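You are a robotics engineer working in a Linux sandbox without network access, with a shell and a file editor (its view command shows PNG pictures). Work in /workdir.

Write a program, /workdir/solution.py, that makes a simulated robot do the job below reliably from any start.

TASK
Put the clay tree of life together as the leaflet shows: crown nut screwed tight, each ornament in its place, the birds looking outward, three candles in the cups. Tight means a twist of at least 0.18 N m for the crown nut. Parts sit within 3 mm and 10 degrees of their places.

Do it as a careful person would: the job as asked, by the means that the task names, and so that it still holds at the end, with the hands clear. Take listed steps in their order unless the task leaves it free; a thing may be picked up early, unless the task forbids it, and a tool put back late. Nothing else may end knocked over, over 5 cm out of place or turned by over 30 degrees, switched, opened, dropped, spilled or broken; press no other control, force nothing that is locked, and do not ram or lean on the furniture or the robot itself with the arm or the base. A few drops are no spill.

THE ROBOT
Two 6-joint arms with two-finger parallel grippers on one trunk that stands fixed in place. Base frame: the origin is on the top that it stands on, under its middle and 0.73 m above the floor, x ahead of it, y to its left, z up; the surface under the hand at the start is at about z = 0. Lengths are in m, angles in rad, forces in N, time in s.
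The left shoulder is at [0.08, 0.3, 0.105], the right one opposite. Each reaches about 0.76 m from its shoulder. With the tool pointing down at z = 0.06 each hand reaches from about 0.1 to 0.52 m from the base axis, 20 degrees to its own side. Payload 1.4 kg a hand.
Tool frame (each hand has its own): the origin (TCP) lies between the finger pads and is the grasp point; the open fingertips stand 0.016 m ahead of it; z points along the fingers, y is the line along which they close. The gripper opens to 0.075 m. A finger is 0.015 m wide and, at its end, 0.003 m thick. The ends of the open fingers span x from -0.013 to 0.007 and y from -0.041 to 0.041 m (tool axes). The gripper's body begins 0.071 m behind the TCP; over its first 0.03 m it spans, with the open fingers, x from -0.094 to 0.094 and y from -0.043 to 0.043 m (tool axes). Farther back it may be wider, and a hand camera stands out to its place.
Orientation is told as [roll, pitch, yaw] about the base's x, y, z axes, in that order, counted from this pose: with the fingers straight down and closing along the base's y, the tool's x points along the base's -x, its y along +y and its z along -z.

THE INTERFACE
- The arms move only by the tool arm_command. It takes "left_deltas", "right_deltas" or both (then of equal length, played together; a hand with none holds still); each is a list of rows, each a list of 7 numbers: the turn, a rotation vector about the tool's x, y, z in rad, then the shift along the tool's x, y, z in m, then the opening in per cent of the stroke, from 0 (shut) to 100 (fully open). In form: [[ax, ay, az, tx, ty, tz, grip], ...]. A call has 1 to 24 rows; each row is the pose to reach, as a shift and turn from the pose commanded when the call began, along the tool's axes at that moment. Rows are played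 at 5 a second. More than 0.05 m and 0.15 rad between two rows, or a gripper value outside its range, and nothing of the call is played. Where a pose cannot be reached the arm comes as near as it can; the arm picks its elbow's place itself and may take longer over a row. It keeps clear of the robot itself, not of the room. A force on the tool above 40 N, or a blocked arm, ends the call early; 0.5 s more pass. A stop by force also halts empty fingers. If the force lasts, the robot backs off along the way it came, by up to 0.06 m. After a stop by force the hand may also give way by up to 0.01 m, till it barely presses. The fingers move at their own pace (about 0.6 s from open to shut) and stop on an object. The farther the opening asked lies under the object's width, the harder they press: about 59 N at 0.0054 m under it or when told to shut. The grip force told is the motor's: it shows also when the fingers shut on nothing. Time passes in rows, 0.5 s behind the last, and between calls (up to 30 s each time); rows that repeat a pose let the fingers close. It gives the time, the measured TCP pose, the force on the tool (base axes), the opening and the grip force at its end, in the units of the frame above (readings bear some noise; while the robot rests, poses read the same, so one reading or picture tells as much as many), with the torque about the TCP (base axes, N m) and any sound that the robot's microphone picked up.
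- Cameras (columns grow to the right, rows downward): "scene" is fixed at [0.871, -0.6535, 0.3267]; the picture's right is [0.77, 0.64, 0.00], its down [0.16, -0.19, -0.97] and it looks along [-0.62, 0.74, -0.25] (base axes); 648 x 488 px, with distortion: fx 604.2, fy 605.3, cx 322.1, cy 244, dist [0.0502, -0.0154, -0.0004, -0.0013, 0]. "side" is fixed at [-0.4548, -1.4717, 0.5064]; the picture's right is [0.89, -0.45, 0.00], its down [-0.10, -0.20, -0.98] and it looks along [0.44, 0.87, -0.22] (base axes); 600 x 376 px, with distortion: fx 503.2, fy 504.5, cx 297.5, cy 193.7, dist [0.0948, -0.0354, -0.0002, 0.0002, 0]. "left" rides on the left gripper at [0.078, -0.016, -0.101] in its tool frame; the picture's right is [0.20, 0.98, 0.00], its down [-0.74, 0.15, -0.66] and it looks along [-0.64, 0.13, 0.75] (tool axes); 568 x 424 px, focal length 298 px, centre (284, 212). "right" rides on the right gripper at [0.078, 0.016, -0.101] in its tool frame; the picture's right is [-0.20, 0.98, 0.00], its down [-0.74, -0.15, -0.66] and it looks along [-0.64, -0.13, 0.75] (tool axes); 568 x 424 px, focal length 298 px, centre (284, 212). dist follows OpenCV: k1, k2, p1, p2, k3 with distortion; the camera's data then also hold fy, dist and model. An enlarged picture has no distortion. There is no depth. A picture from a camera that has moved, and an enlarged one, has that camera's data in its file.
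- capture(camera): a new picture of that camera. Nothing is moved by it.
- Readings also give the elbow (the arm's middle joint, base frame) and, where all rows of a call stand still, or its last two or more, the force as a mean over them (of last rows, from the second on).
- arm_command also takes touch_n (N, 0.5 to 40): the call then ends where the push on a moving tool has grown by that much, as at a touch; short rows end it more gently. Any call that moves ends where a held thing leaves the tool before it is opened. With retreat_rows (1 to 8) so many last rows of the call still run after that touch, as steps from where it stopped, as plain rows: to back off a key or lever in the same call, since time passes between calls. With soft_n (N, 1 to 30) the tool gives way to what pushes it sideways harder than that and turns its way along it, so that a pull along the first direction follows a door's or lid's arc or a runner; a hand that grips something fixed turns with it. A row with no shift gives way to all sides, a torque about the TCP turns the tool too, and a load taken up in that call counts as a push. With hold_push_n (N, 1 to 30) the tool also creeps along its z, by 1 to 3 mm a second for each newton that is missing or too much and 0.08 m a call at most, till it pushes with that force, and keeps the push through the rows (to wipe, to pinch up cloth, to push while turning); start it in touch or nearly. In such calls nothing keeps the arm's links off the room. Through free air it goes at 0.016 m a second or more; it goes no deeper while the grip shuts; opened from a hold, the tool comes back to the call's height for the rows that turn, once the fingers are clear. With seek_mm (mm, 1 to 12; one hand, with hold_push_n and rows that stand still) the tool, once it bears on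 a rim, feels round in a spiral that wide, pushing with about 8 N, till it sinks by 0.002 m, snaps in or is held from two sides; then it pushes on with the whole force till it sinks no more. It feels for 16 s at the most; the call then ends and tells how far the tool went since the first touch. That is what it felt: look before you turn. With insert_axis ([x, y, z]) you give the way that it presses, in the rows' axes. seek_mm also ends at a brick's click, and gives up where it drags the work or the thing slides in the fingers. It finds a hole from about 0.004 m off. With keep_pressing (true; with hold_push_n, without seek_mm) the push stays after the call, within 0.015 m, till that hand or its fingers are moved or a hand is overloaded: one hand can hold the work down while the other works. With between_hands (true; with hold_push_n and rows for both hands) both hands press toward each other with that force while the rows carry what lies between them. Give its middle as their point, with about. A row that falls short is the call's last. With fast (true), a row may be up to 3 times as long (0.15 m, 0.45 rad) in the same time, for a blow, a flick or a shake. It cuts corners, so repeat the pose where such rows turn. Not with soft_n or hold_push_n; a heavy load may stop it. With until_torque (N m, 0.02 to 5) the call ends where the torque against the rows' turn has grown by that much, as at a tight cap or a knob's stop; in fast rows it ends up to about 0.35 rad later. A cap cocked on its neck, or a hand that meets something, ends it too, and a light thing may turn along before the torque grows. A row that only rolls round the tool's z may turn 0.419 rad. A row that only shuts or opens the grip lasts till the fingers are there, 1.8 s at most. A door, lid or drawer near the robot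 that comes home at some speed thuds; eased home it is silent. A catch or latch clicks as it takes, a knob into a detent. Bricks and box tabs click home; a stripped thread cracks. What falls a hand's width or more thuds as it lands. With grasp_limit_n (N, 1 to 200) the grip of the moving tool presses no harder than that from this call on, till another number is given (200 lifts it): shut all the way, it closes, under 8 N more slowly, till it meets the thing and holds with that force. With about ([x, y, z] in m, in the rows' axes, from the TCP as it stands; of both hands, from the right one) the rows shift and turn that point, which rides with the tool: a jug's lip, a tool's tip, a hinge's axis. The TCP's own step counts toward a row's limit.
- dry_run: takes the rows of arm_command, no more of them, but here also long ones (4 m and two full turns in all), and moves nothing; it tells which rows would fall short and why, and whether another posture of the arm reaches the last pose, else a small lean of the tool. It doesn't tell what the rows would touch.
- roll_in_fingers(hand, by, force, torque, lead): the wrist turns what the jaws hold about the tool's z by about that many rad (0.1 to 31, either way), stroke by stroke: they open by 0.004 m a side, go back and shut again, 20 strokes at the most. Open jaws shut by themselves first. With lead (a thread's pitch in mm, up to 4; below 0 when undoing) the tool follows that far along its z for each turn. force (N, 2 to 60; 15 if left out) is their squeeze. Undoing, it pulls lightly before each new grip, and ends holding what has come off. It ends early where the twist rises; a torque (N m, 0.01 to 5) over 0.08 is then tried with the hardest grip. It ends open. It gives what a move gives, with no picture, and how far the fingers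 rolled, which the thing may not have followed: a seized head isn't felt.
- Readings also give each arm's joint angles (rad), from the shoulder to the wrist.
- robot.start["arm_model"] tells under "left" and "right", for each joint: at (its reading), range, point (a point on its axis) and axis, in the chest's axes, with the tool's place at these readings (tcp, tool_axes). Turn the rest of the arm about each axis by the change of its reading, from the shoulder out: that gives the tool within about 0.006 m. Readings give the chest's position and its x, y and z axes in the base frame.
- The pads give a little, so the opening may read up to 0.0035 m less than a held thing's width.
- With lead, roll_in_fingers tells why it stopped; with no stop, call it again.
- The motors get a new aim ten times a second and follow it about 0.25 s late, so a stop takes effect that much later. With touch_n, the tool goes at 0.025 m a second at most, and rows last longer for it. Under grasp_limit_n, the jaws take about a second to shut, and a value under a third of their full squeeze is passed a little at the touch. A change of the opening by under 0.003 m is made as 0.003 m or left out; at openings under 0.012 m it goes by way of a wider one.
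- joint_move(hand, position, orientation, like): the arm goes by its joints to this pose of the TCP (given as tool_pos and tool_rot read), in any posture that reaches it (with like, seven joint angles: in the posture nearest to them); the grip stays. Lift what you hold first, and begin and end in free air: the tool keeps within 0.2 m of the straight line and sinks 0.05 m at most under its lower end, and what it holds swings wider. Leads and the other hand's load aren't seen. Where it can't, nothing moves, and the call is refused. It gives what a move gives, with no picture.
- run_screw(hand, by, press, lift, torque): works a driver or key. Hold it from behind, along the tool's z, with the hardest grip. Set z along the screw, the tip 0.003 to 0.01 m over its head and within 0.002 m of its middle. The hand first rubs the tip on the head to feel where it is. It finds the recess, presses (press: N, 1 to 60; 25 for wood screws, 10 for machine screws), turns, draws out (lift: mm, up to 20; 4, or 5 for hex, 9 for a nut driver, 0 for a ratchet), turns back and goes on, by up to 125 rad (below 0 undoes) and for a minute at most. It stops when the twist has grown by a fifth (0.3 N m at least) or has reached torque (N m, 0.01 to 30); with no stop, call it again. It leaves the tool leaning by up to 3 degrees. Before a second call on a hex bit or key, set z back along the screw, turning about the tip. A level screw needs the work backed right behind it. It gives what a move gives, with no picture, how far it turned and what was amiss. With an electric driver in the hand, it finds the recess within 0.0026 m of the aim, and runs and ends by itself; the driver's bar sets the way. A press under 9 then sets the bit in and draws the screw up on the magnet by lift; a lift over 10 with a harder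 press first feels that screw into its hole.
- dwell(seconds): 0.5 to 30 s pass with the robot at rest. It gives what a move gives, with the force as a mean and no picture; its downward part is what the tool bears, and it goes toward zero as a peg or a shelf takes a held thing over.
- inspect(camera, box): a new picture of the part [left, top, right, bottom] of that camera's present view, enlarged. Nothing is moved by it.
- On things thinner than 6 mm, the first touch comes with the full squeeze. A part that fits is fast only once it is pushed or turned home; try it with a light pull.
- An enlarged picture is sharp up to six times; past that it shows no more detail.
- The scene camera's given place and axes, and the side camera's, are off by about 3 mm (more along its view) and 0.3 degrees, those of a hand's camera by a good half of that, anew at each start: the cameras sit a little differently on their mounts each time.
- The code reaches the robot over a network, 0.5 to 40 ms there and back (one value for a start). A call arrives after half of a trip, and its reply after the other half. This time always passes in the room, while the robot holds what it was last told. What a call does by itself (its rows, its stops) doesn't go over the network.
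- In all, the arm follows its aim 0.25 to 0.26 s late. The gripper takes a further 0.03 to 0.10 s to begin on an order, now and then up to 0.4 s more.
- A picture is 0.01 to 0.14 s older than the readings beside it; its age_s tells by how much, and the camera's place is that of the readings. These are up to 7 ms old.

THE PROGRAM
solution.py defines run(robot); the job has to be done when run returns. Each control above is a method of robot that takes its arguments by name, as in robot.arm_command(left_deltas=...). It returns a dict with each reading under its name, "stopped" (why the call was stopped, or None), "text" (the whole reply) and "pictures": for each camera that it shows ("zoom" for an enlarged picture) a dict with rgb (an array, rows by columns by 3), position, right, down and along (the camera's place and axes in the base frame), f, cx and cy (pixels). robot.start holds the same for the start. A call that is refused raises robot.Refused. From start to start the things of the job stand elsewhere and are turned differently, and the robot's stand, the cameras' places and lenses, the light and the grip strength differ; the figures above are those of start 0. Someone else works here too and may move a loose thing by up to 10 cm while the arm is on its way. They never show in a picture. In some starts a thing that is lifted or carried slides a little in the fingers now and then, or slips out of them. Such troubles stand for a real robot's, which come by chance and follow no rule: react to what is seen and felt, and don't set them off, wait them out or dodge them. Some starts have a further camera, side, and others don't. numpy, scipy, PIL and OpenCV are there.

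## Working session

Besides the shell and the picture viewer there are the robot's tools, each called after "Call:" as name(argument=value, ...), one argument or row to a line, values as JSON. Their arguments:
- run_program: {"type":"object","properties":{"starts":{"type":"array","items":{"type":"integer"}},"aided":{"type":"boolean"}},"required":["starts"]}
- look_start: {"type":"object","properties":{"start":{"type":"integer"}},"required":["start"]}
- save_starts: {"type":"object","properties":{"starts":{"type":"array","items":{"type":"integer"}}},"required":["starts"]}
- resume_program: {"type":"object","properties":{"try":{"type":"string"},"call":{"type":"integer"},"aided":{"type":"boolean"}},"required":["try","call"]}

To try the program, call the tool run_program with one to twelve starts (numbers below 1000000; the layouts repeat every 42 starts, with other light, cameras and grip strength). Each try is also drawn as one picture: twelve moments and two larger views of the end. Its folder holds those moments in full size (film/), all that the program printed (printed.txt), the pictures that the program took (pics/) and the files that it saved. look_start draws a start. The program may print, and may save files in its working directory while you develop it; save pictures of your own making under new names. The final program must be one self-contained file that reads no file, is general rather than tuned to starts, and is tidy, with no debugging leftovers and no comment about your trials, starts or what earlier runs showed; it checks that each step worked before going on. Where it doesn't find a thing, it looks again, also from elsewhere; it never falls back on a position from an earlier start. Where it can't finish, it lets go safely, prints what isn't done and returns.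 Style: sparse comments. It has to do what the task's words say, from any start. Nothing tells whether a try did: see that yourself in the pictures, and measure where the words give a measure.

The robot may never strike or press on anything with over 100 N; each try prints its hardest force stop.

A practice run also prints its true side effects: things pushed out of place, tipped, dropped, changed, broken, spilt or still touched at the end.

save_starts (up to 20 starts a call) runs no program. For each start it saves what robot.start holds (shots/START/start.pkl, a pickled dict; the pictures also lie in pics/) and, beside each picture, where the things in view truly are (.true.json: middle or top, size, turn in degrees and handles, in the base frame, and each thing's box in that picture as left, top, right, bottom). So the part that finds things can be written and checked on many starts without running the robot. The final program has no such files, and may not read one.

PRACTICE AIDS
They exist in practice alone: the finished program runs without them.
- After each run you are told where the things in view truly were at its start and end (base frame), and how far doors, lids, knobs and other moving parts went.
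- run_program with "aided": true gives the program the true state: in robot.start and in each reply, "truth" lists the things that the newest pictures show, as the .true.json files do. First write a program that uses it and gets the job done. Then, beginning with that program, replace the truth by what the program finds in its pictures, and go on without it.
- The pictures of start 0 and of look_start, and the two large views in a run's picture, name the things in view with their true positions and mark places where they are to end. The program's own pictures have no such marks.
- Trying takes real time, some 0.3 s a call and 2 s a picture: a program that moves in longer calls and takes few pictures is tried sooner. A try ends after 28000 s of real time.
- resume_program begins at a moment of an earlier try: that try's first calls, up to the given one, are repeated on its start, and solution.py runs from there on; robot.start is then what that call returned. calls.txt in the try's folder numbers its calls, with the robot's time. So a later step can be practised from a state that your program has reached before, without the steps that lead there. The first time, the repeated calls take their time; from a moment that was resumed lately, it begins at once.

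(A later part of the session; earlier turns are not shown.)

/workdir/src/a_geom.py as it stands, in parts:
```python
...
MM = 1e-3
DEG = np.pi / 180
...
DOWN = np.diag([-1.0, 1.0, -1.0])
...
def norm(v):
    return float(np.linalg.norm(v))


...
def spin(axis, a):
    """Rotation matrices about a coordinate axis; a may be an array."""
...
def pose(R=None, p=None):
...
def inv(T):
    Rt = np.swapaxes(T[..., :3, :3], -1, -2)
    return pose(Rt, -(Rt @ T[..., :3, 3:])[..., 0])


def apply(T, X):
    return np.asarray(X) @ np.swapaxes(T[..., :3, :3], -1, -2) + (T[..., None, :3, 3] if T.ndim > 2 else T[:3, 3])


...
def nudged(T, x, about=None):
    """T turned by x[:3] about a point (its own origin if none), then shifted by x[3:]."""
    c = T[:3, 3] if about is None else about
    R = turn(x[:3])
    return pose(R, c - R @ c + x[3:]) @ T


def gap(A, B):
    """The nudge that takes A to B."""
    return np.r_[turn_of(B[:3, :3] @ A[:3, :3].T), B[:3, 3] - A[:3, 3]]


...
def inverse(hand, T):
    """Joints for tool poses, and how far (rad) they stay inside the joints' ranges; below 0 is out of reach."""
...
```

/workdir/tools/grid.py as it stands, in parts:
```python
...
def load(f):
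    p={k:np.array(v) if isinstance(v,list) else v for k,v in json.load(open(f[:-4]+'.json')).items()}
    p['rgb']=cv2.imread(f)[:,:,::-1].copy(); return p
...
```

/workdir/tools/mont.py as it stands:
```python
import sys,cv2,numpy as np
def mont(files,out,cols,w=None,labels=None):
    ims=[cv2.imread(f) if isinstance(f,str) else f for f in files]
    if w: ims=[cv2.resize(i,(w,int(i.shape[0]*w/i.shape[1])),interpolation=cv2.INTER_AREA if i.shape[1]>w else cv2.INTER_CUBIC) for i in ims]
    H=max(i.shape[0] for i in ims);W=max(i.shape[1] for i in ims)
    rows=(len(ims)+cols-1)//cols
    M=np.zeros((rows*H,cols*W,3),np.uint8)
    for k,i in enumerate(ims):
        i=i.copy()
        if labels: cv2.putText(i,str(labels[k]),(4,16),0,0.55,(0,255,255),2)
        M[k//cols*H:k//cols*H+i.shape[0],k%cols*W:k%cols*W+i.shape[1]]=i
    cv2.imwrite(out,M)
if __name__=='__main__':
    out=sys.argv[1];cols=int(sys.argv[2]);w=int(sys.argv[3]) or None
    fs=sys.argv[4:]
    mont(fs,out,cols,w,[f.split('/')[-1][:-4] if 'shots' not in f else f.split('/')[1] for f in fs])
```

View /workdir/tmp/m1.png

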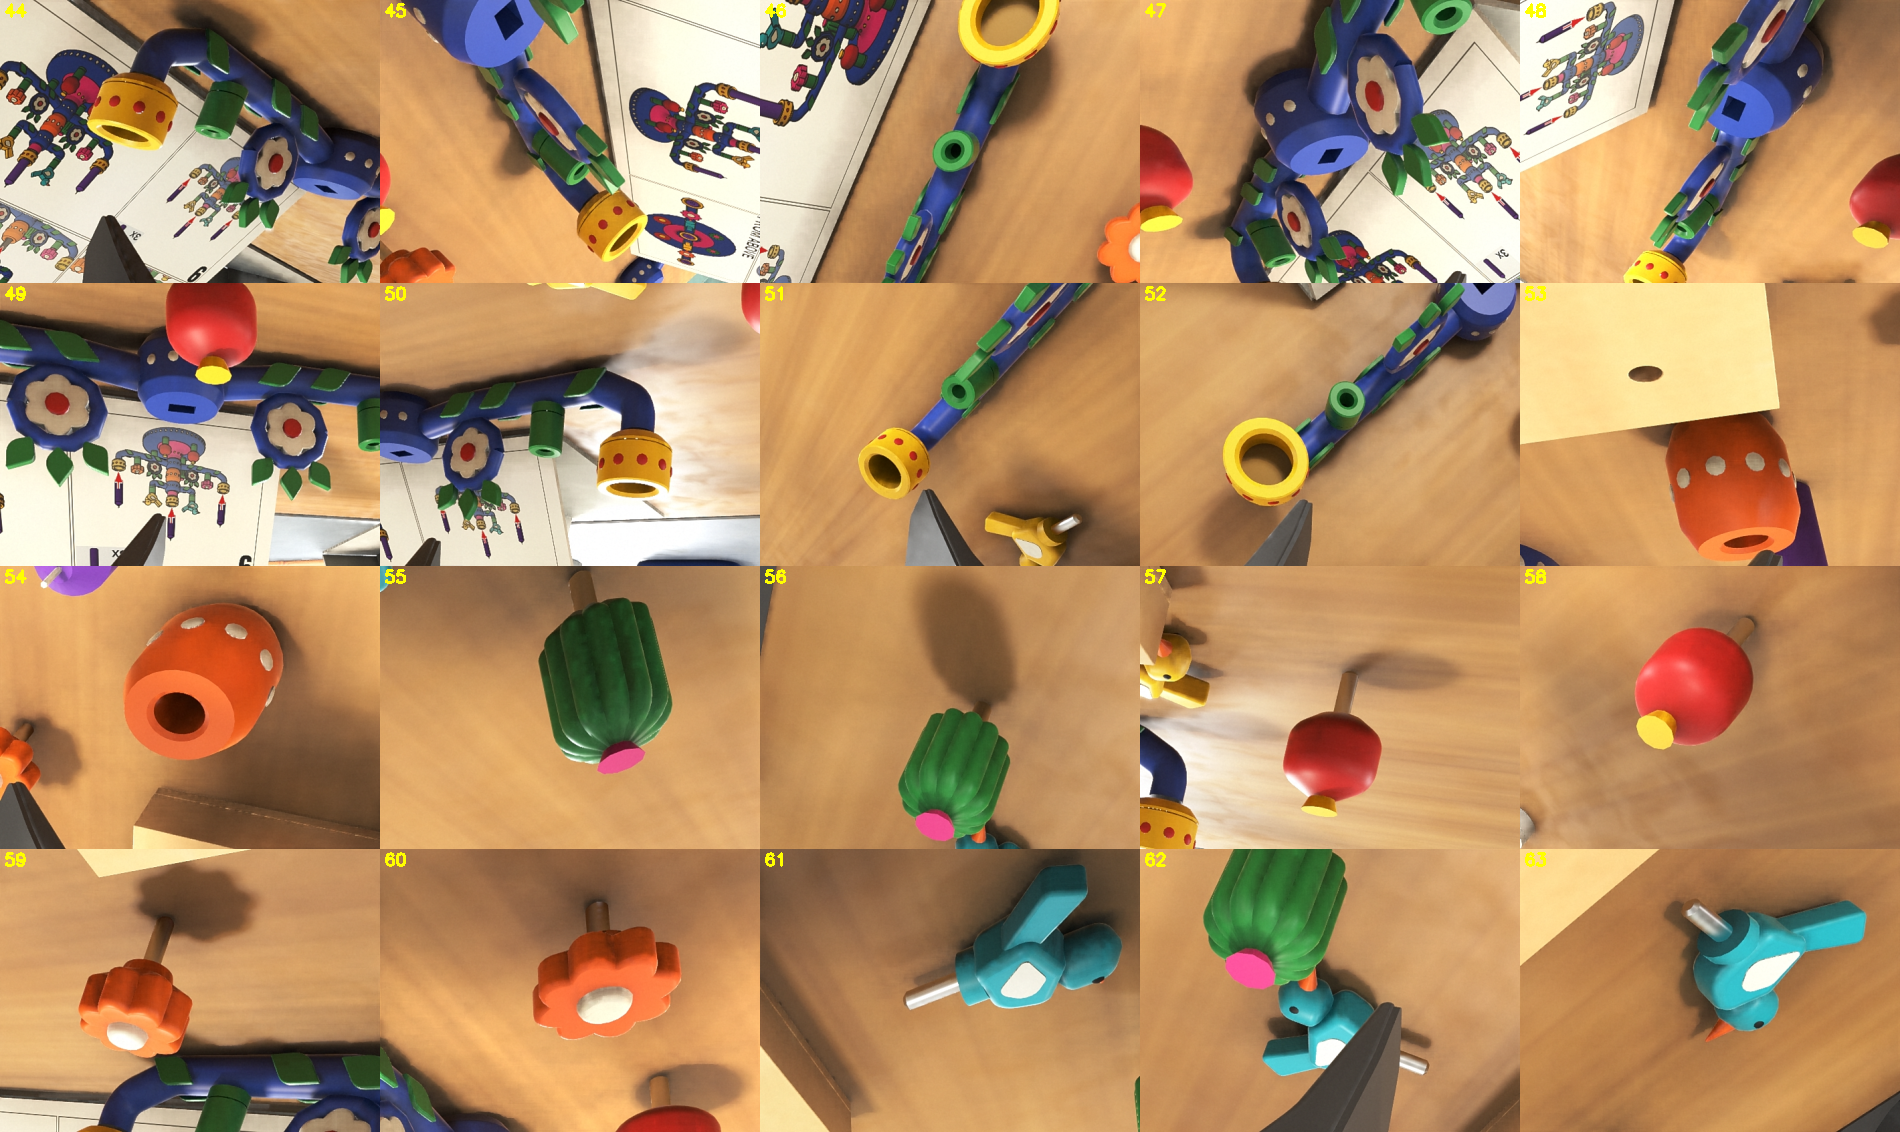

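View /workdir/tmp/m2.png

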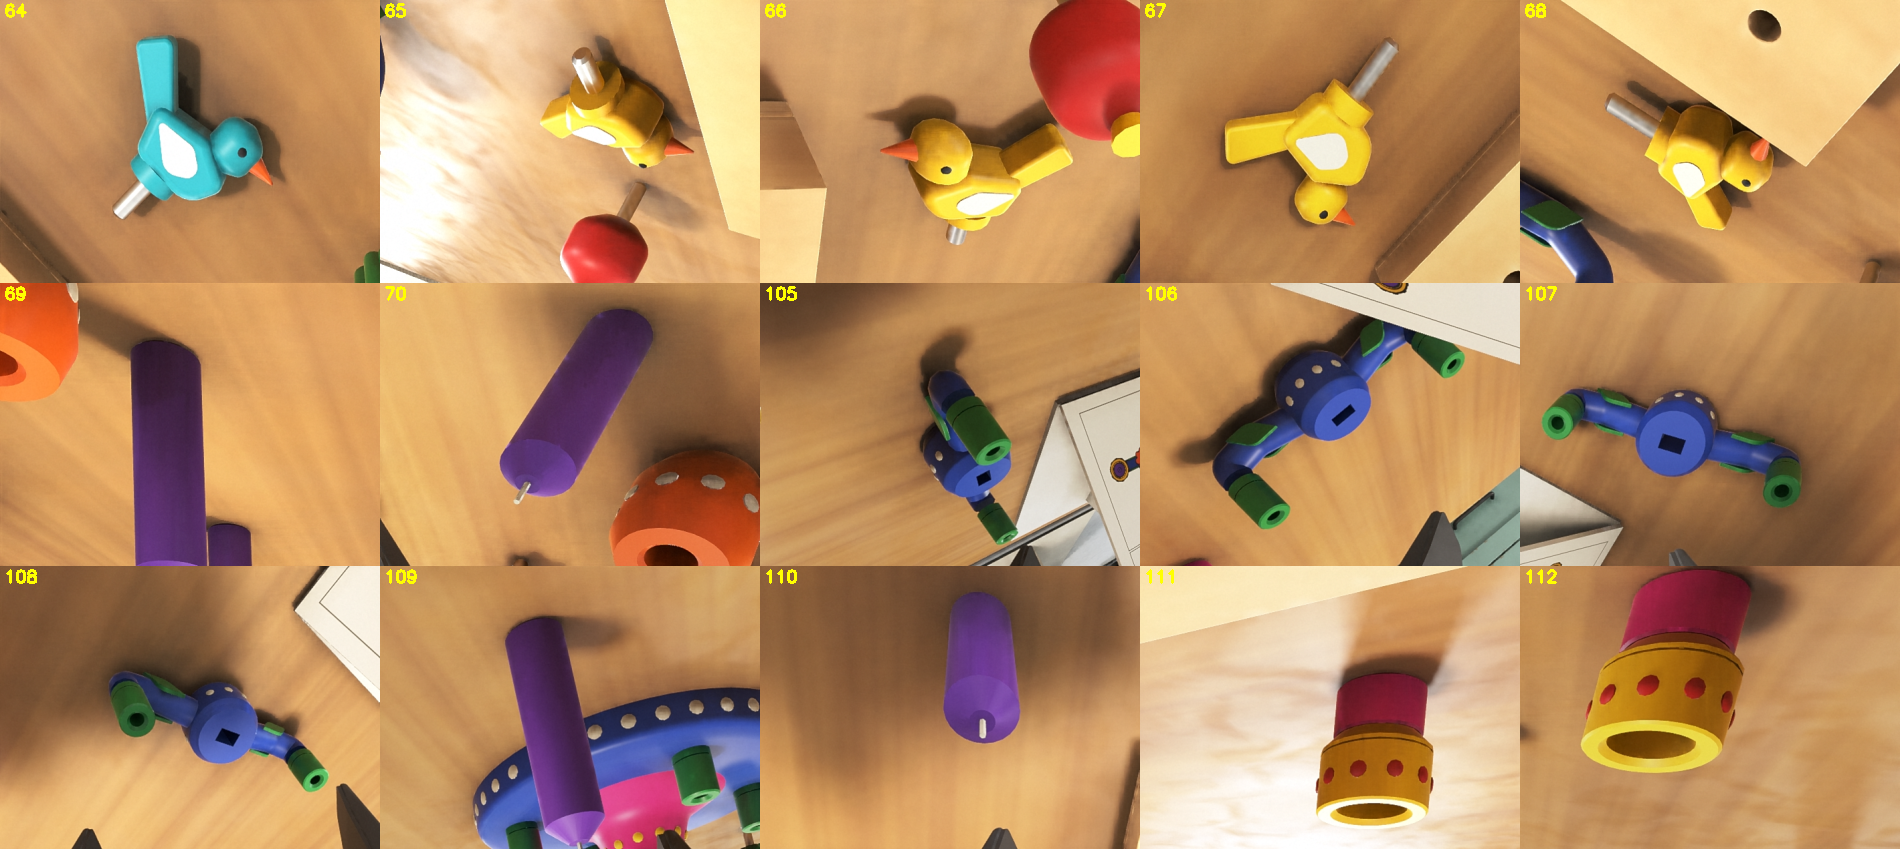

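```bash
cd /workdir; cat > tmp/v1.py <<'E'
import pickle,sys,cv2,numpy as np
sys.path.insert(0,'tools'); from mont import mont
D=pickle.load(open('runs/011_start8/data.pkl','rb'))
idx=[0,1,2,3,5,10,12,15,18,22,71,75,80,85,90]
mont([D[i][4]['rgb'][:,:,::-1] for i in idx],f'tmp/m1.png',5,380,idx)
E
python tmp/v1.py
```

```text
(no output)
```

View /workdir/tmp/m1.png

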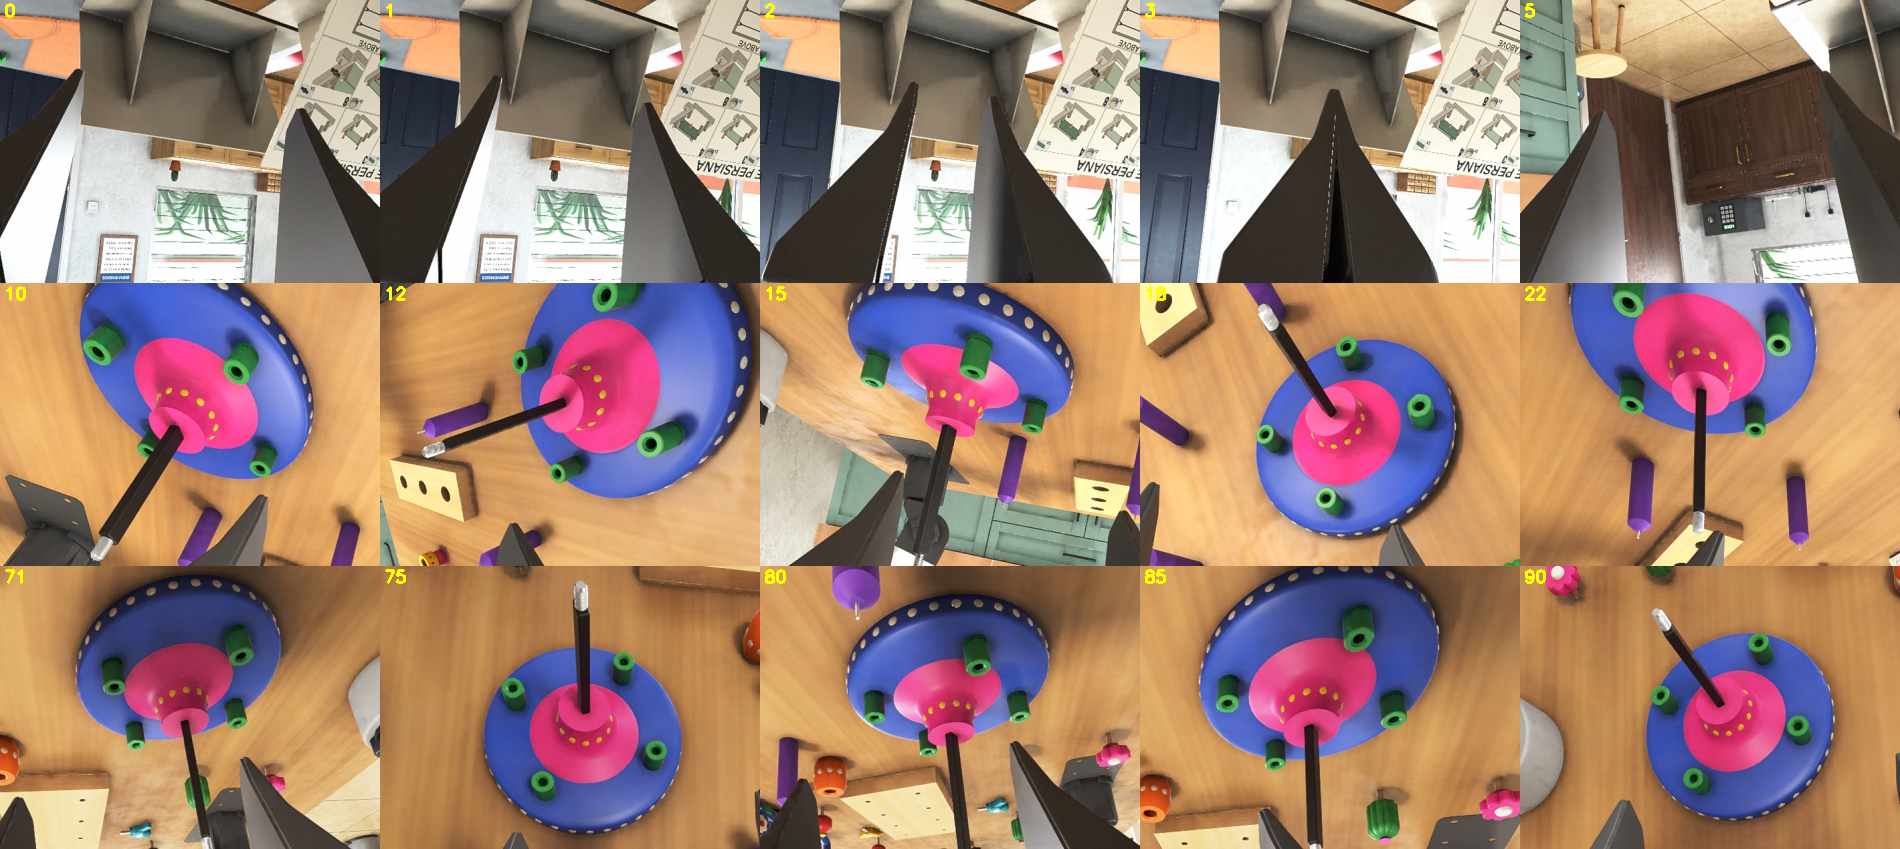

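```bash
cd /workdir; cat > tmp/v2.py <<'E'
import pickle,sys,cv2,numpy as np
sys.path.insert(0,'tools'); from mont import mont
Z=pickle.load(open('runs/007_start0/zooms.pkl','rb'))
print([(i,t['name']) for i,(t,z) in enumerate(Z)])
D=pickle.load(open('runs/011_start8/data.pkl','rb'))
mont([D[i][4]['rgb'][:,:,::-1] for i in (15,80,49,50)],'tmp/m1.png',2,900)
E
python tmp/v2.py; python tools/mont.py tmp/m2.png 7 270 $(for i in $(seq 0 41); do echo shots/$i/pics/000_scene.png; done)
```

```text
[(0, 'tree foot'), (1, 'tree foot'), (2, 'long bough'), (3, 'long bough'), (4, 'long bough'), (5, 'trunk bead'), (6, 'short bough'), (7, 'clay cactus'), (8, 'clay pomegranate'), (9, 'clay flower'), (10, 'clay bird'), (11, 'clay bird'), (12, 'clay flower'), (13, 'clay cactus'), (14, 'clay pomegranate'), (15, 'purple candle'), (16, 'purple candle'), (17, 'purple candle'), (18, 'crown nut')]
```

View /workdir/tmp/m1.png

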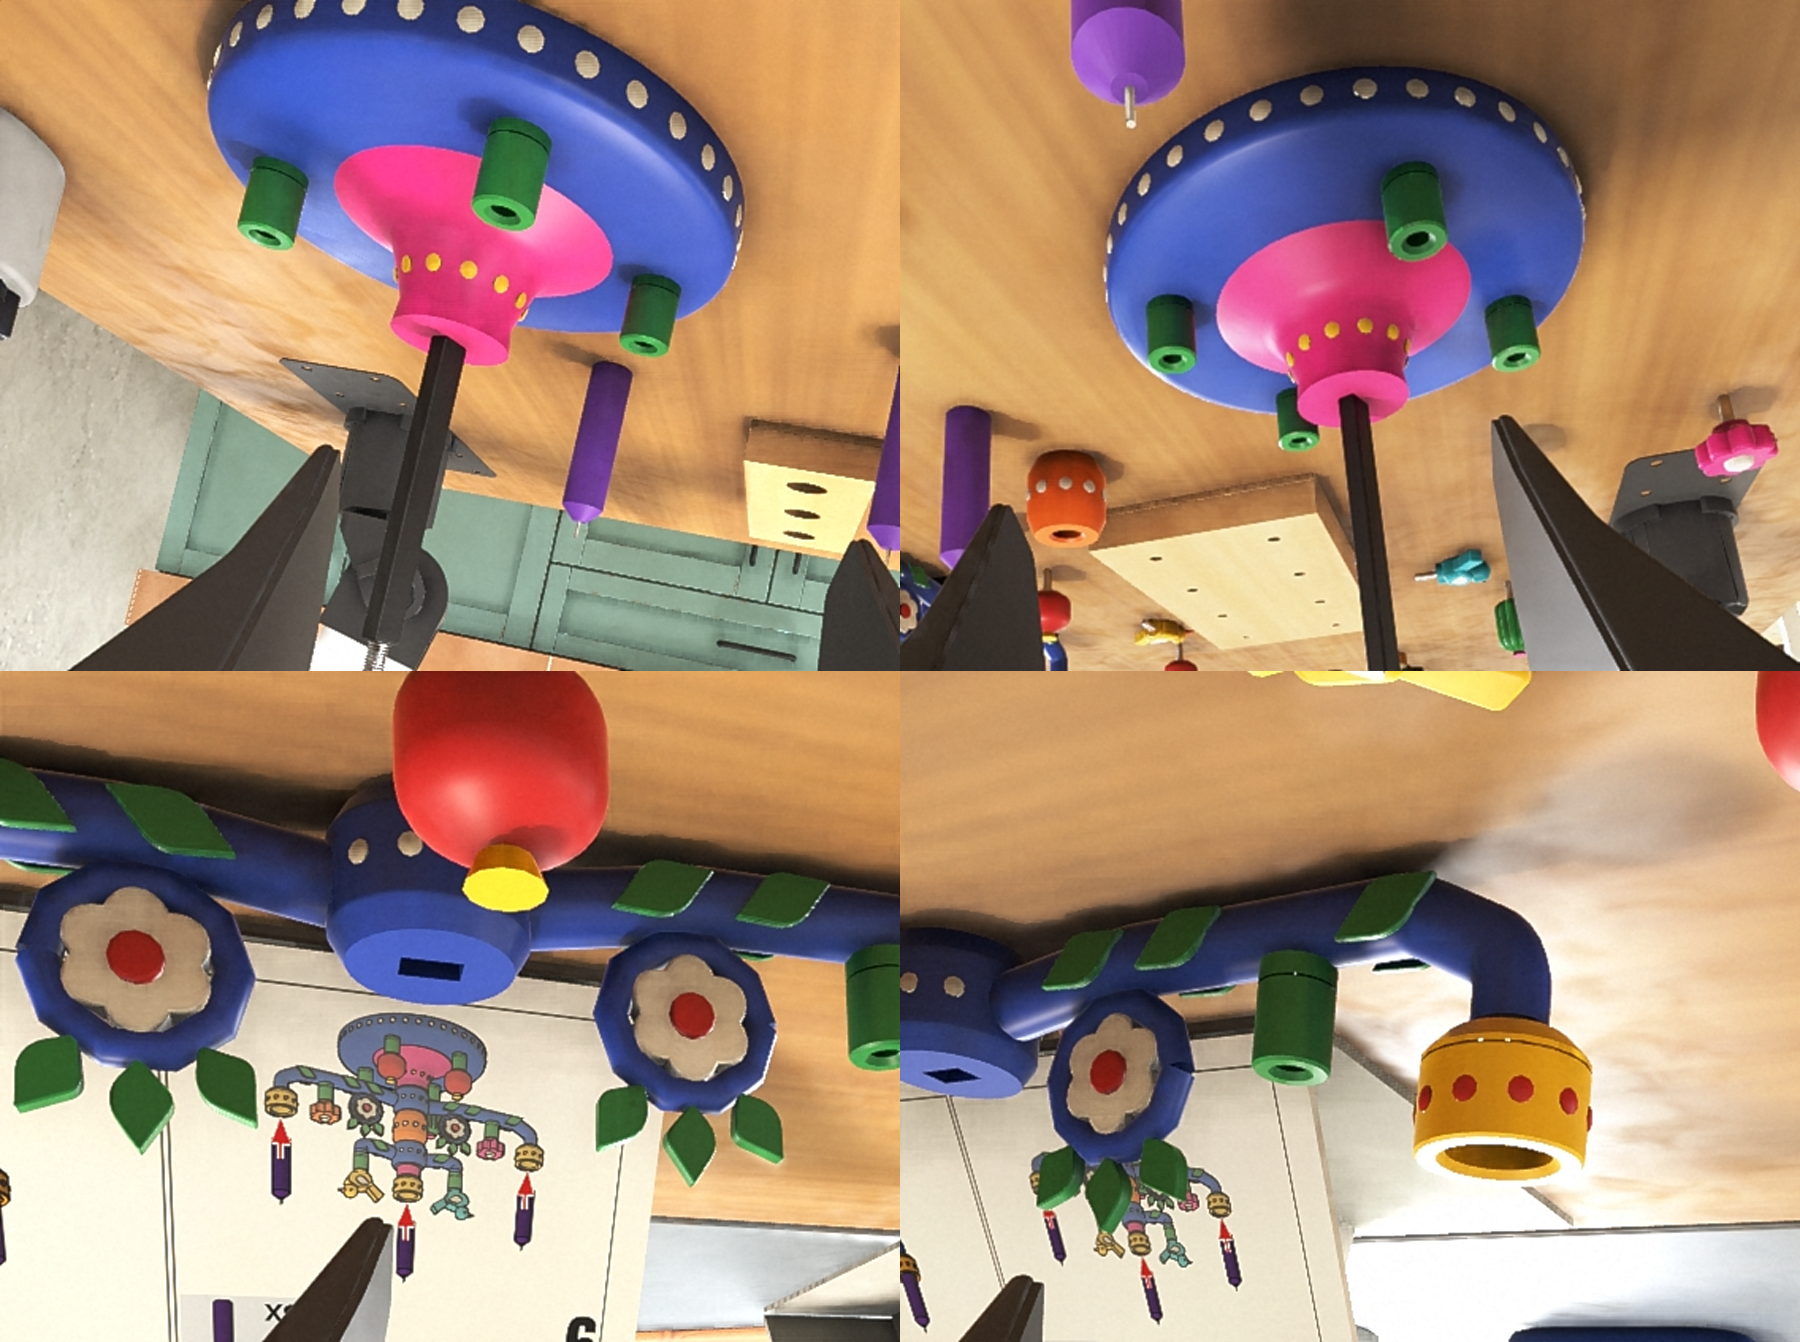

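View /workdir/tmp/m2.png

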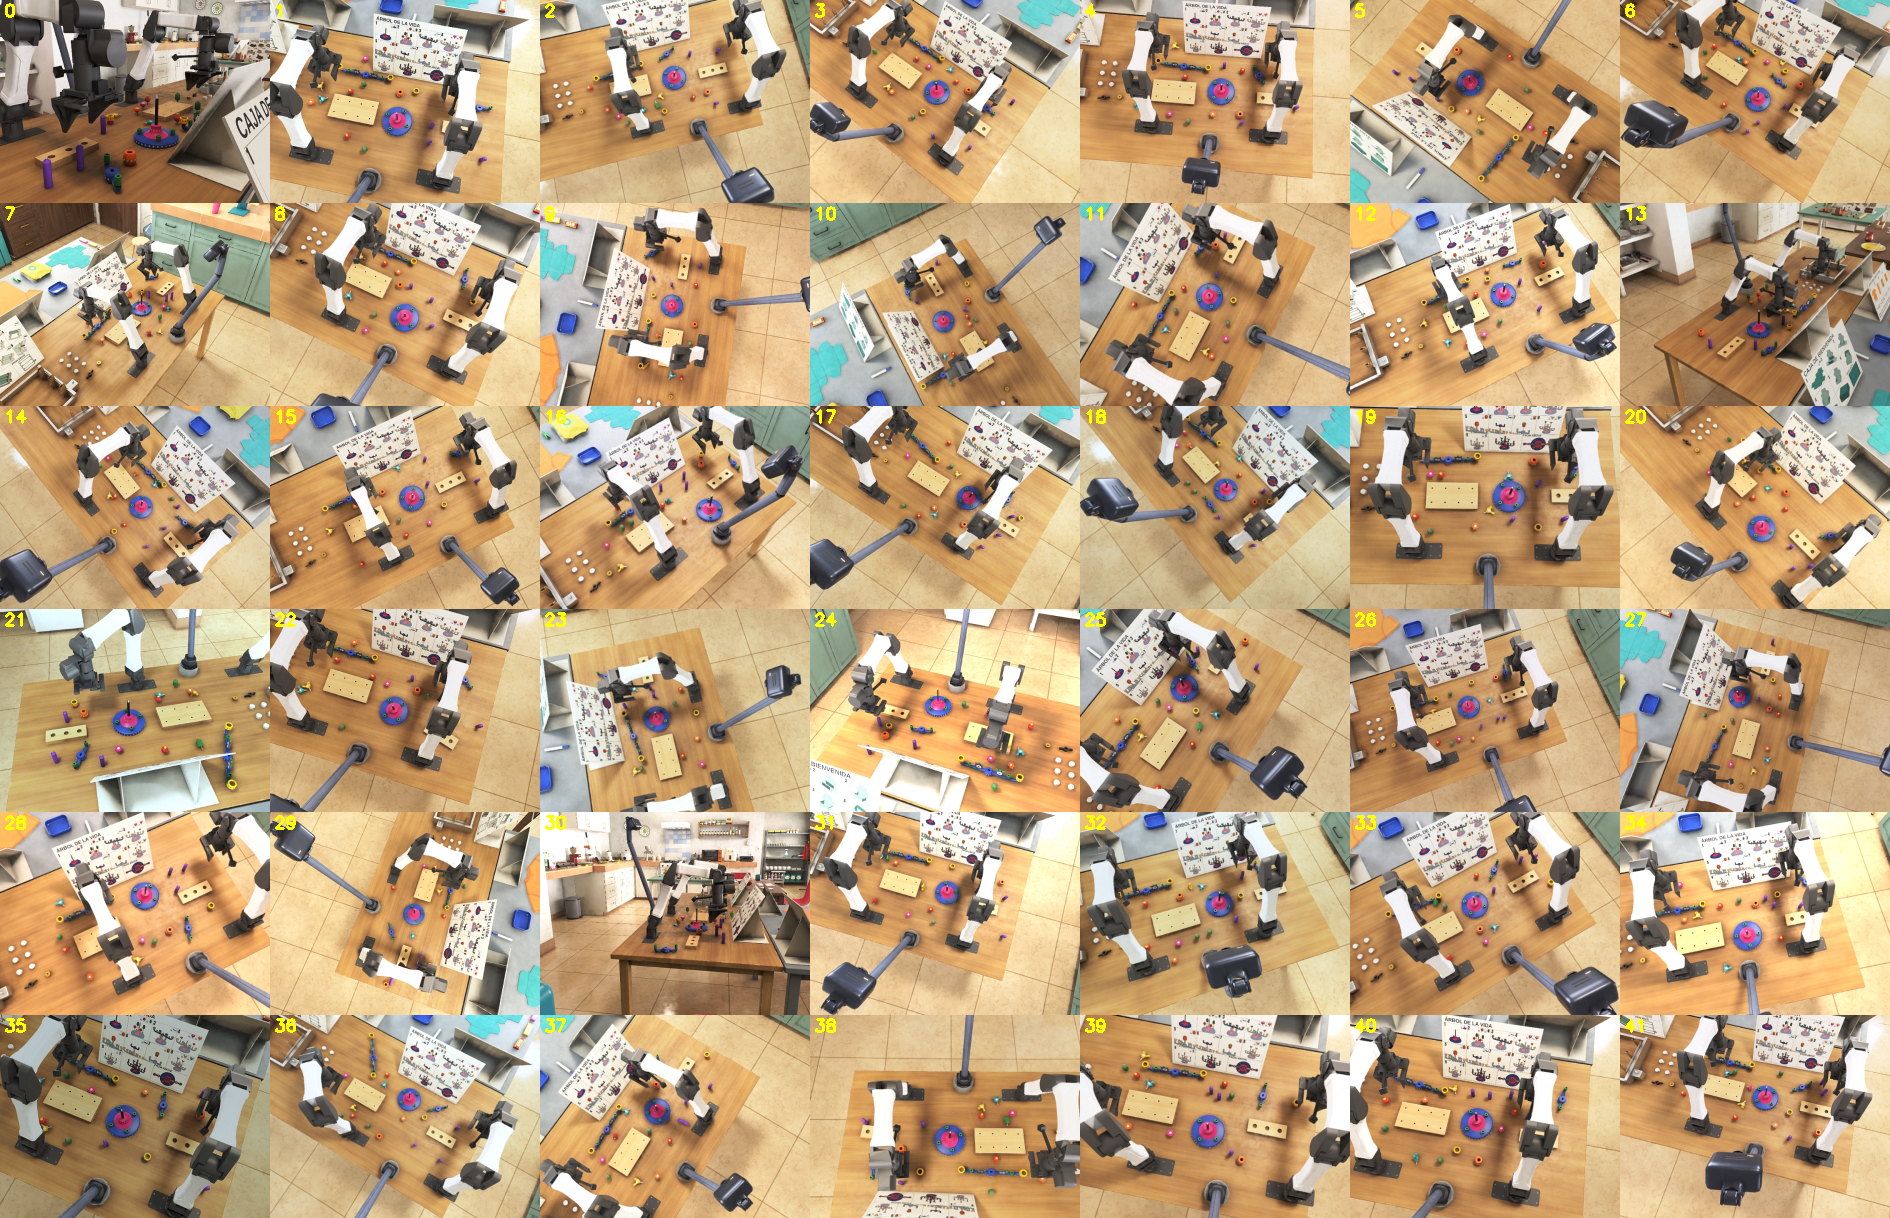

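```bash
cd /workdir; cat > src/b_shapes.py <<'E'


# ---------------------------------------------------------------- shapes
# A shape is a list of convex pieces of one colour each. Sizes are in mm; z runs up from a part's lowest point.

BLUE, PINK, GREEN, RED, ORANGE, YELLOW, TEAL, PURPLE, WOOD, GREY, DARK, METAL = range(12)


class Piece:
    def __init__(self, colour, points):
        hull = ConvexHull(np.asarray(points, float) * MM)
        self.colour = colour
        self.points = hull.points[hull.vertices]
        self.planes = np.unique(hull.equations.round(7), axis=0)


def lathe(colour, profile, x=0.0, y=0.0, sides=32):
    a = np.arange(sides) * 2 * np.pi / sides
    return Piece(colour, [(x + r * np.cos(t), y + r * np.sin(t), z) for r, z in profile for t in a])


def slab(colour, outline, y0, y1):
    return Piece(colour, [(x, y, z) for x, z in outline for y in (y0, y1)])


def block(colour, xs, ys, zs):
    return Piece(colour, list(itertools.product(xs, ys, zs)))
E
cat > src/c_vision.py <<'E'


# ---------------------------------------------------------------- pictures

TINTS = {
    BLUE: [(-0.12, -0.58), (-0.08, -0.42)], PINK: [(0.80, -0.33), (0.62, -0.28)], GREEN: [(-0.62, 0.52), (-0.42, 0.36)],
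    RED: [(0.82, 0.0), (0.65, 0.0)], ORANGE: [(0.62, 0.24), (0.52, 0.27)], YELLOW: [(0.20, 0.68), (0.32, 0.60), (0.05, 0.65)],
    TEAL: [(-0.68, -0.06), (-0.5, -0.04)], PURPLE: [(0.40, -0.70), (0.30, -0.55)],
    WOOD: [(0.30, 0.30), (0.22, 0.22), (0.36, 0.30), (0.10, 0.28)], GREY: [(0.0, 0.0), (0.1, 0.1), (-0.15, 0.08), (-0.04, -0.15)]}


def tint_table():
    """For each hue and saturation, how far it belongs to each colour."""
    grid = np.stack(np.meshgrid(*[np.linspace(-1, 1, 129)] * 2, indexing="ij"), -1)
    far = np.stack([((grid[..., None, :] - np.array(TINTS[c])) ** 2).sum(-1).min(-1) for c in sorted(TINTS)], -1)
    like = np.exp(-(far - far.min(-1, keepdims=True)) / 0.008)
    return (like / like.sum(-1, keepdims=True)).astype(np.float32)


TINT_TABLE = tint_table()


def membership(rgb, colour):
    """How far pixels (floats) are of this colour, from 0 to 1."""
    top = rgb.max(-1)
    scale = 64 / (top + 3)
    a = ((rgb[..., 0] - rgb[..., 1]) * scale + 64.5).astype(int)
    b = ((rgb[..., 1] - rgb[..., 2]) * scale + 64.5).astype(int)
    share = TINT_TABLE[a, b, np.minimum(colour, GREY)]
    return np.where(colour == DARK, np.clip((95 - top) / 30, 0, 1) * TINT_TABLE[a, b, WOOD:].sum(-1), share)


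class View:
    def __init__(self, picture, camera=None):
        self.rgb = np.asarray(picture["rgb"], np.float32)
        axes = np.array([picture[k] for k in ("right", "down", "along")]).T
        self.pose = pose(Rotation.from_matrix(axes).as_matrix(), picture["position"]) if camera is None else camera
        self.f = float(picture["f"])
        self.centre = np.array([picture["cx"], picture["cy"]], float)
        self.size = np.array(self.rgb.shape[1::-1])

    def pixels(self, X):
        """Where points of the camera's frame show."""
        return self.centre + self.f * X[..., :2] / np.maximum(X[..., 2:], 1e-3)

    def project(self, X):
        return self.pixels(apply(inv(self.pose), X))

    def rays(self, uv):
        return np.concatenate([(uv - self.centre) / self.f, np.ones(uv.shape[:-1] + (1,))], -1)

    def holds(self, uv, border=2):
        return ((uv > border) & (uv < self.size - border)).all(-1)

    def sample(self, uv):
        at = (uv - 0.5).astype(np.float32)
        return cv2.remap(self.rgb, at[..., 0], at[..., 1], cv2.INTER_LINEAR, borderMode=cv2.BORDER_REPLICATE)


class Outline:
    """One piece as a camera sees it."""

    def __init__(self, view, piece, T):
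        X = apply(T, piece.points)
        self.colour = piece.colour
        self.whole = X[:, 2].min() > 0.01
        uv = view.pixels(X)
        self.low, self.high = uv.min(0), uv.max(0)
        self.shown = X[:, 2].max() > 0.01 and (self.high > 0).all() and (self.low < view.size).all()
        if self.shown:
            order = cv2.convexHull(uv.astype(np.float32), returnPoints=False)[:, 0]
            self.corners, self.polygon = X[order], uv[order]
            normals = piece.planes[:, :3] @ T[:3, :3].T
            offset = piece.planes[:, 3] - normals @ T[:3, 3]
            nearness = -normals / np.where(offset == 0, 1e-9, offset)[:, None]
            self.front, self.back = nearness[offset > 0].T, nearness[offset <= 0].T
            self.shown = self.front.size > 0

    def samples(self, step):
        edges = np.roll(self.polygon, -1, 0) - self.polygon
        length = np.linalg.norm(edges, axis=1)
        ends = np.cumsum(length)
        at = np.arange(step / 2, ends[-1], step)
        k = np.searchsorted(ends, at)
        part = 1 - (ends[k] - at) / length[k]
        X = self.corners[k] + part[:, None] * (self.corners[(k + 1) % len(ends)] - self.corners[k])
        return X, edges[k, ::-1] * [1, -1] / length[k, None]


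def outlines(view, shape, T):
    T = inv(view.pose) @ T
    return [o for o in (Outline(view, piece, T) for piece in shape) if o.shown]


def first_hit(view, shown, uv):
    """Which of the outlines each pixel shows, or -1."""
    rays = view.rays(uv)
    nearest, who = np.zeros(len(uv)), np.full(len(uv), -1)
    for k, o in enumerate(shown):
        i = np.flatnonzero(((uv >= o.low) & (uv <= o.high)).all(1))
        if len(i):
            w = (rays[i] @ o.front).min(1)
            hit = (w > nearest[i]) & (w > (rays[i] @ o.back).max(1))
            nearest[i[hit]], who[i[hit]] = w[hit], k
    return who


def contour(view, shape, T, others, step):
    """Points of the shape's visible colour borders: place in the camera's frame, outward normal, both colours."""
    own = outlines(view, shape, T)
    parts = [(*o.samples(step), k) for k, o in enumerate(own) if o.whole]
    if not parts:
        return np.zeros((0, 3)), np.zeros((0, 2)), np.zeros(0, int), np.zeros(0, int)
    X, n = np.vstack([p[0] for p in parts]), np.vstack([p[1] for p in parts])
    owner = np.concatenate([np.full(len(p[0]), p[2]) for p in parts])
    keep = view.holds(view.pixels(X), 4)
    X, n, owner = X[keep], n[keep], owner[keep]
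    uv = view.pixels(X)
    shown = own + others
    colours = np.array([o.colour for o in shown] + [-1])
    inner, outer, beyond = first_hit(view, shown, np.vstack([uv - 0.3 * n, uv + 0.7 * n, uv + 3 * n])).reshape(3, -1)
    keep = (inner == owner) & (colours[outer] != colours[owner]) & (colours[beyond] == colours[outer])
    return X[keep], n[keep], colours[owner[keep]], colours[outer[keep]]


def find_borders(view, uv, n, inside, outside, reach):
    """How far along each normal the border truly lies, and how clear it is (0 to 1)."""
    stride = max(1.0, reach / 14)
    half = int(np.ceil(reach / stride)) + 4
    t = np.arange(-half, half + 1) * stride
    rgb = view.sample(uv[:, None] + t[:, None] * n[:, None])
    own = membership(rgb, inside[:, None])
    known = (outside >= 0) & (outside < GREY) & (inside == DARK)
    own[known] = 1 - membership(rgb[known], outside[known, None])
    sums = np.cumsum(own, 1)
    drop = (2 * sums[:, 3:-3] - sums[:, :-6] - sums[:, 6:]) / 3
    mids = t[3:-3] + stride / 2
    change = np.linalg.norm(rgb[:, 5:-1] + rgb[:, 4:-2] - rgb[:, 3:-3] - rgb[:, 2:-4], axis=2) / 2
    metal = inside == METAL
    drop[metal] = np.minimum(change[metal] / 60, 0.7) * (reach <= 6)
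    k = np.argmax(drop * (1 - 0.4 * (mids / t[-1]) ** 2), 1)
    rows = np.arange(len(uv))
    at, clear = mids[k], drop[rows, k]
    if stride == 1:
        fine = np.arange(-3.5, 3.6, 0.5)
        rgb = view.sample(uv[:, None] + (at[:, None] + fine)[..., None] * n[:, None])
        slope = ((rgb[:, 2:] - rgb[:, :-2]) ** 2).sum(2) ** 0.5
        j = 1 + np.argmax((slope * np.exp(-(fine[1:-1] / 3) ** 2))[:, 1:-1], 1)
        a, b, c = slope[rows, j - 1], slope[rows, j], slope[rows, j + 1]
        at = at + fine[j + 1] + 0.5 * np.clip((c - a) / np.maximum(4 * b - 2 * a - 2 * c, 1e-6), -1, 1)
    return at, np.clip(clear, 0, 1)


def information(turns, shifts, R=np.eye(3)):
    """Weights of a belief with these spreads (rad, m) along the axes R."""
    W = np.zeros((6, 6))
    W[:3, :3] = R @ np.diag(1 / np.square(np.broadcast_to(turns, 3))) @ R.T
    W[3:, 3:] = R @ np.diag(1 / np.square(np.broadcast_to(shifts, 3))) @ R.T
    return W


class Fit:
    """A shape's pose, refined until its borders lie on those of the pictures."""

    def __init__(self, views, shape, T, belief, others=(), reaches=(4, 2, 1, 0.6), centre=None, start=None):
        self.pose = T if start is None else start
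        centre = np.mean([p.points.mean(0) for p in shape], 0) if centre is None else centre
        girth = np.ptp(np.vstack([p.points for p in shape]), axis=0).max()
        hidden = [[o for s, P in others for o in outlines(view, s, P)] for view in views]
        self.weights, self.score, self.count = belief, 0.0, 0
        for reach in reaches:
            self.matches = [m for view, h in zip(views, hidden) for m in self.match(view, shape, h, reach, girth)]
            if not self.matches:
                return
            for _ in range(4):
                c = apply(self.pose, centre)
                J, r, clear, noise, wide = (np.concatenate(v) for v in zip(*[self.errors(c, *m) for m in self.matches]))
                w = clear ** 2 * (clear > 0.25) / (1 + (r / wide) ** 2) ** 2 / noise ** 2
                off = np.r_[gap(T, self.pose)[:3], c - apply(T, centre)]
                self.weights = J.T @ (J * w[:, None]) + belief
                self.pose = nudged(self.pose, -np.linalg.solve(self.weights, J.T @ (w * r) + belief @ off), c)
        self.count = len(r)
        self.score = float(np.mean((clear > 0.3) * np.exp(-(r / wide) ** 2)))

    def match(self, view, shape, hidden, reach, girth):
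        scale = view.f / max(norm(self.pose[:3, 3] - view.pose[:3, 3]), 0.08)
        X, n, inside, outside = contour(view, shape, self.pose, hidden, np.clip(scale * girth / 50, 2, 6))
        if len(X) < 8:
            return []
        reach = max(reach * MM * scale, 2.5)
        uv = view.pixels(X)
        at, clear = find_borders(view, uv, n, inside, outside, reach)
        local = apply(inv(self.pose) @ view.pose, X)
        return [(view, local, n, (uv * n).sum(1) + at, clear, reach)]

    def errors(self, c, view, local, n, goal, clear, reach):
        P = apply(self.pose, local)
        X = apply(inv(view.pose), P)
        g = np.c_[n, -(n * X[:, :2]).sum(1) / X[:, 2]] * (view.f / X[:, 2:]) @ view.pose[:3, :3].T
        r = (view.pixels(X) * n).sum(1) - goal
        one = np.ones(len(r))
        return np.c_[np.cross(P - c, g), g], r, clear, one * max(1.5, reach / 3), one * max(1.5, reach / 2)
E
cat > tools/dev.py <<'E'
import sys,glob,pickle,os
sys.path.insert(0,'/workdir/tools')
from mont import mont
import grid
def source(upto='z'): return ''.join(open(f).read() for f in sorted(glob.glob('/workdir/src/?_*.py')) if os.path.basename(f)[0]<=upto)
for _f in sorted(glob.glob('/workdir/src/?_*.py')): exec(compile(open(_f).read(),_f,'exec'))
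np.set_printoptions(precision=2,suppress=True,linewidth=170)
def draw(view,items,others=(),up=1,im=None,col=(255,255,255),gain=1):
    if im is None:
        im=(255*(view.rgb[:,:,::-1]/255)**(1/gain)).astype(np.uint8).copy()
        if up!=1: im=cv2.resize(im,None,fx=up,fy=up,interpolation=cv2.INTER_CUBIC)
    for k,(s,T) in enumerate(items):
        h=[o for j,(s2,P) in enumerate(list(items)+list(others)) if j!=k for o in outlines(view,s2,P)]
        X,n,a,b=contour(view,s,T,h,4/up)
        for p in view.pixels(X)*up: cv2.circle(im,(int(p[0]*16-8),int(p[1]*16-8)),14,col,-1,cv2.LINE_AA,4)
    return im
def aspic(view): return dict(rgb=view.rgb.astype(np.uint8),position=view.pose[:3,3],right=view.pose[:3,0],down=view.pose[:3,1],along=view.pose[:3,2],f=view.f,cx=view.centre[0],cy=view.centre[1])
def rd(r,h):
    T=pose(Rotation.from_euler('xyz',r[h+'_tool_rot']).as_matrix()@DOWN,r[h+'_tool_pos'])
    return T,inverse(h,T)[0]
E
cat >> src/c_vision.py <<'E'


def painted(view, shown, shrink):
    """The colour that each pixel of a shrunk picture should have, or -1."""
    canvas = np.full(view.size[::-1] // shrink, -1, np.int16)
    for o in sorted(shown, key=lambda o: -np.linalg.norm(o.corners.mean(0)) - (o.high - o.low).min() * 0.3 * o.corners[0, 2] / view.f):
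        if o.whole:
            cv2.fillConvexPoly(canvas, np.round((o.polygon / shrink - 0.5) * 8).astype(np.int32), int(o.colour), shift=3)
    return canvas
E
cat > tmp/f1.py <<'E'
exec(open('/workdir/tools/dev.py').read())
D=pickle.load(open('runs/011_start8/data.pkl','rb'))
def foot(p=None):
    return [lathe(BLUE,[(72,0),(74,2),(74,10),(68,14)],sides=64),lathe(PINK,[(40,14),(22,26)],sides=48),lathe(PINK,[(22,26),(16,38)]),lathe(PINK,[(16,38),(17,48)]),
      block(DARK,(-5,5),(-3.5,3.5),(48,137)),lathe(METAL,[(3,137),(3,149)],sides=16)]+[lathe(GREEN,[(7.5,14),(7.5,34)],x,y) for x in(-42,42) for y in(-36,36)]
F=foot(); T0=pose(spin(2,-70*DEG),[0.206,0,0])
import time
ims=[];out={}
for i,d in enumerate(D):
    if i<10 or d[0]['name']!='tree foot': continue
    v=View(d[4]); t=time.time()
    f=Fit([v],F,T0,information(0.1,0.03),reaches=(25,16,10,6,4,2,1))
    print(i,round(f.score,2),f.count,gap(T0,f.pose)*[57.3,57.3,57.3,1e3,1e3,1e3],round(time.time()-t,2))
    out[i]=f.pose
    ims.append(draw(v,[(F,f.pose)]))
pickle.dump(out,open('tmp/footposes.pkl','wb'))
mont(ims[::6],'tmp/m1.png',4,None)
E
python tmp/f1.py | awk 'NR%4==1'
```

```text
10 0.48 428 [ -1.92   4.09  10.98  -5.81 -12.36  11.6 ] 0.04
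14 0.32 392 [-3.5   5.16 -7.74 -9.37 -2.5  16.  ] 0.04
18 0.57 420 [-2.96  3.79 -5.88 -4.12 -7.29 14.14] 0.04
22 0.59 393 [ -1.83   3.79   9.77 -10.04  -5.64   3.06] 0.04
26 0.58 418 [ -2.69   3.21  -4.62  -1.48 -11.02  10.88] 0.04
30 0.45 384 [ -2.64   4.07  -6.6  -11.54  -8.77  13.6 ] 0.04
34 0.69 419 [ -1.91   3.65  -5.64 -15.93  -5.64   5.45] 0.05
38 0.58 416 [ -2.67   3.13  -4.73  -1.88 -10.62  10.71] 0.04
42 0.57 383 [-2.44  4.23 -4.71  4.68 -5.52 15.86] 0.04
73 0.57 421 [ 3.12 -2.93  8.86 11.28 21.58 13.37] 0.04
77 0.38 360 [ 3.1  -3.71 -6.97  9.61  3.07 14.54] 0.04
81 0.38 371 [ 5.38 -3.64 -7.98  6.88 10.28 10.16] 0.04
85 0.54 436 [ 3.8  -2.26 -7.32  7.34 27.17 18.19] 0.04
89 0.52 433 [ 0.84 -4.72  8.39  6.82  3.36  6.37] 0.05
93 0.46 379 [ 2.58 -3.61  8.18  8.92 19.05 11.09] 0.04
97 0.53 422 [ 2.17 -4.06  8.56 12.24 17.85 16.11] 0.04
101 0.6 395 [ 1.01 -3.75  7.76 10.99  5.74  3.67] 0.04
```

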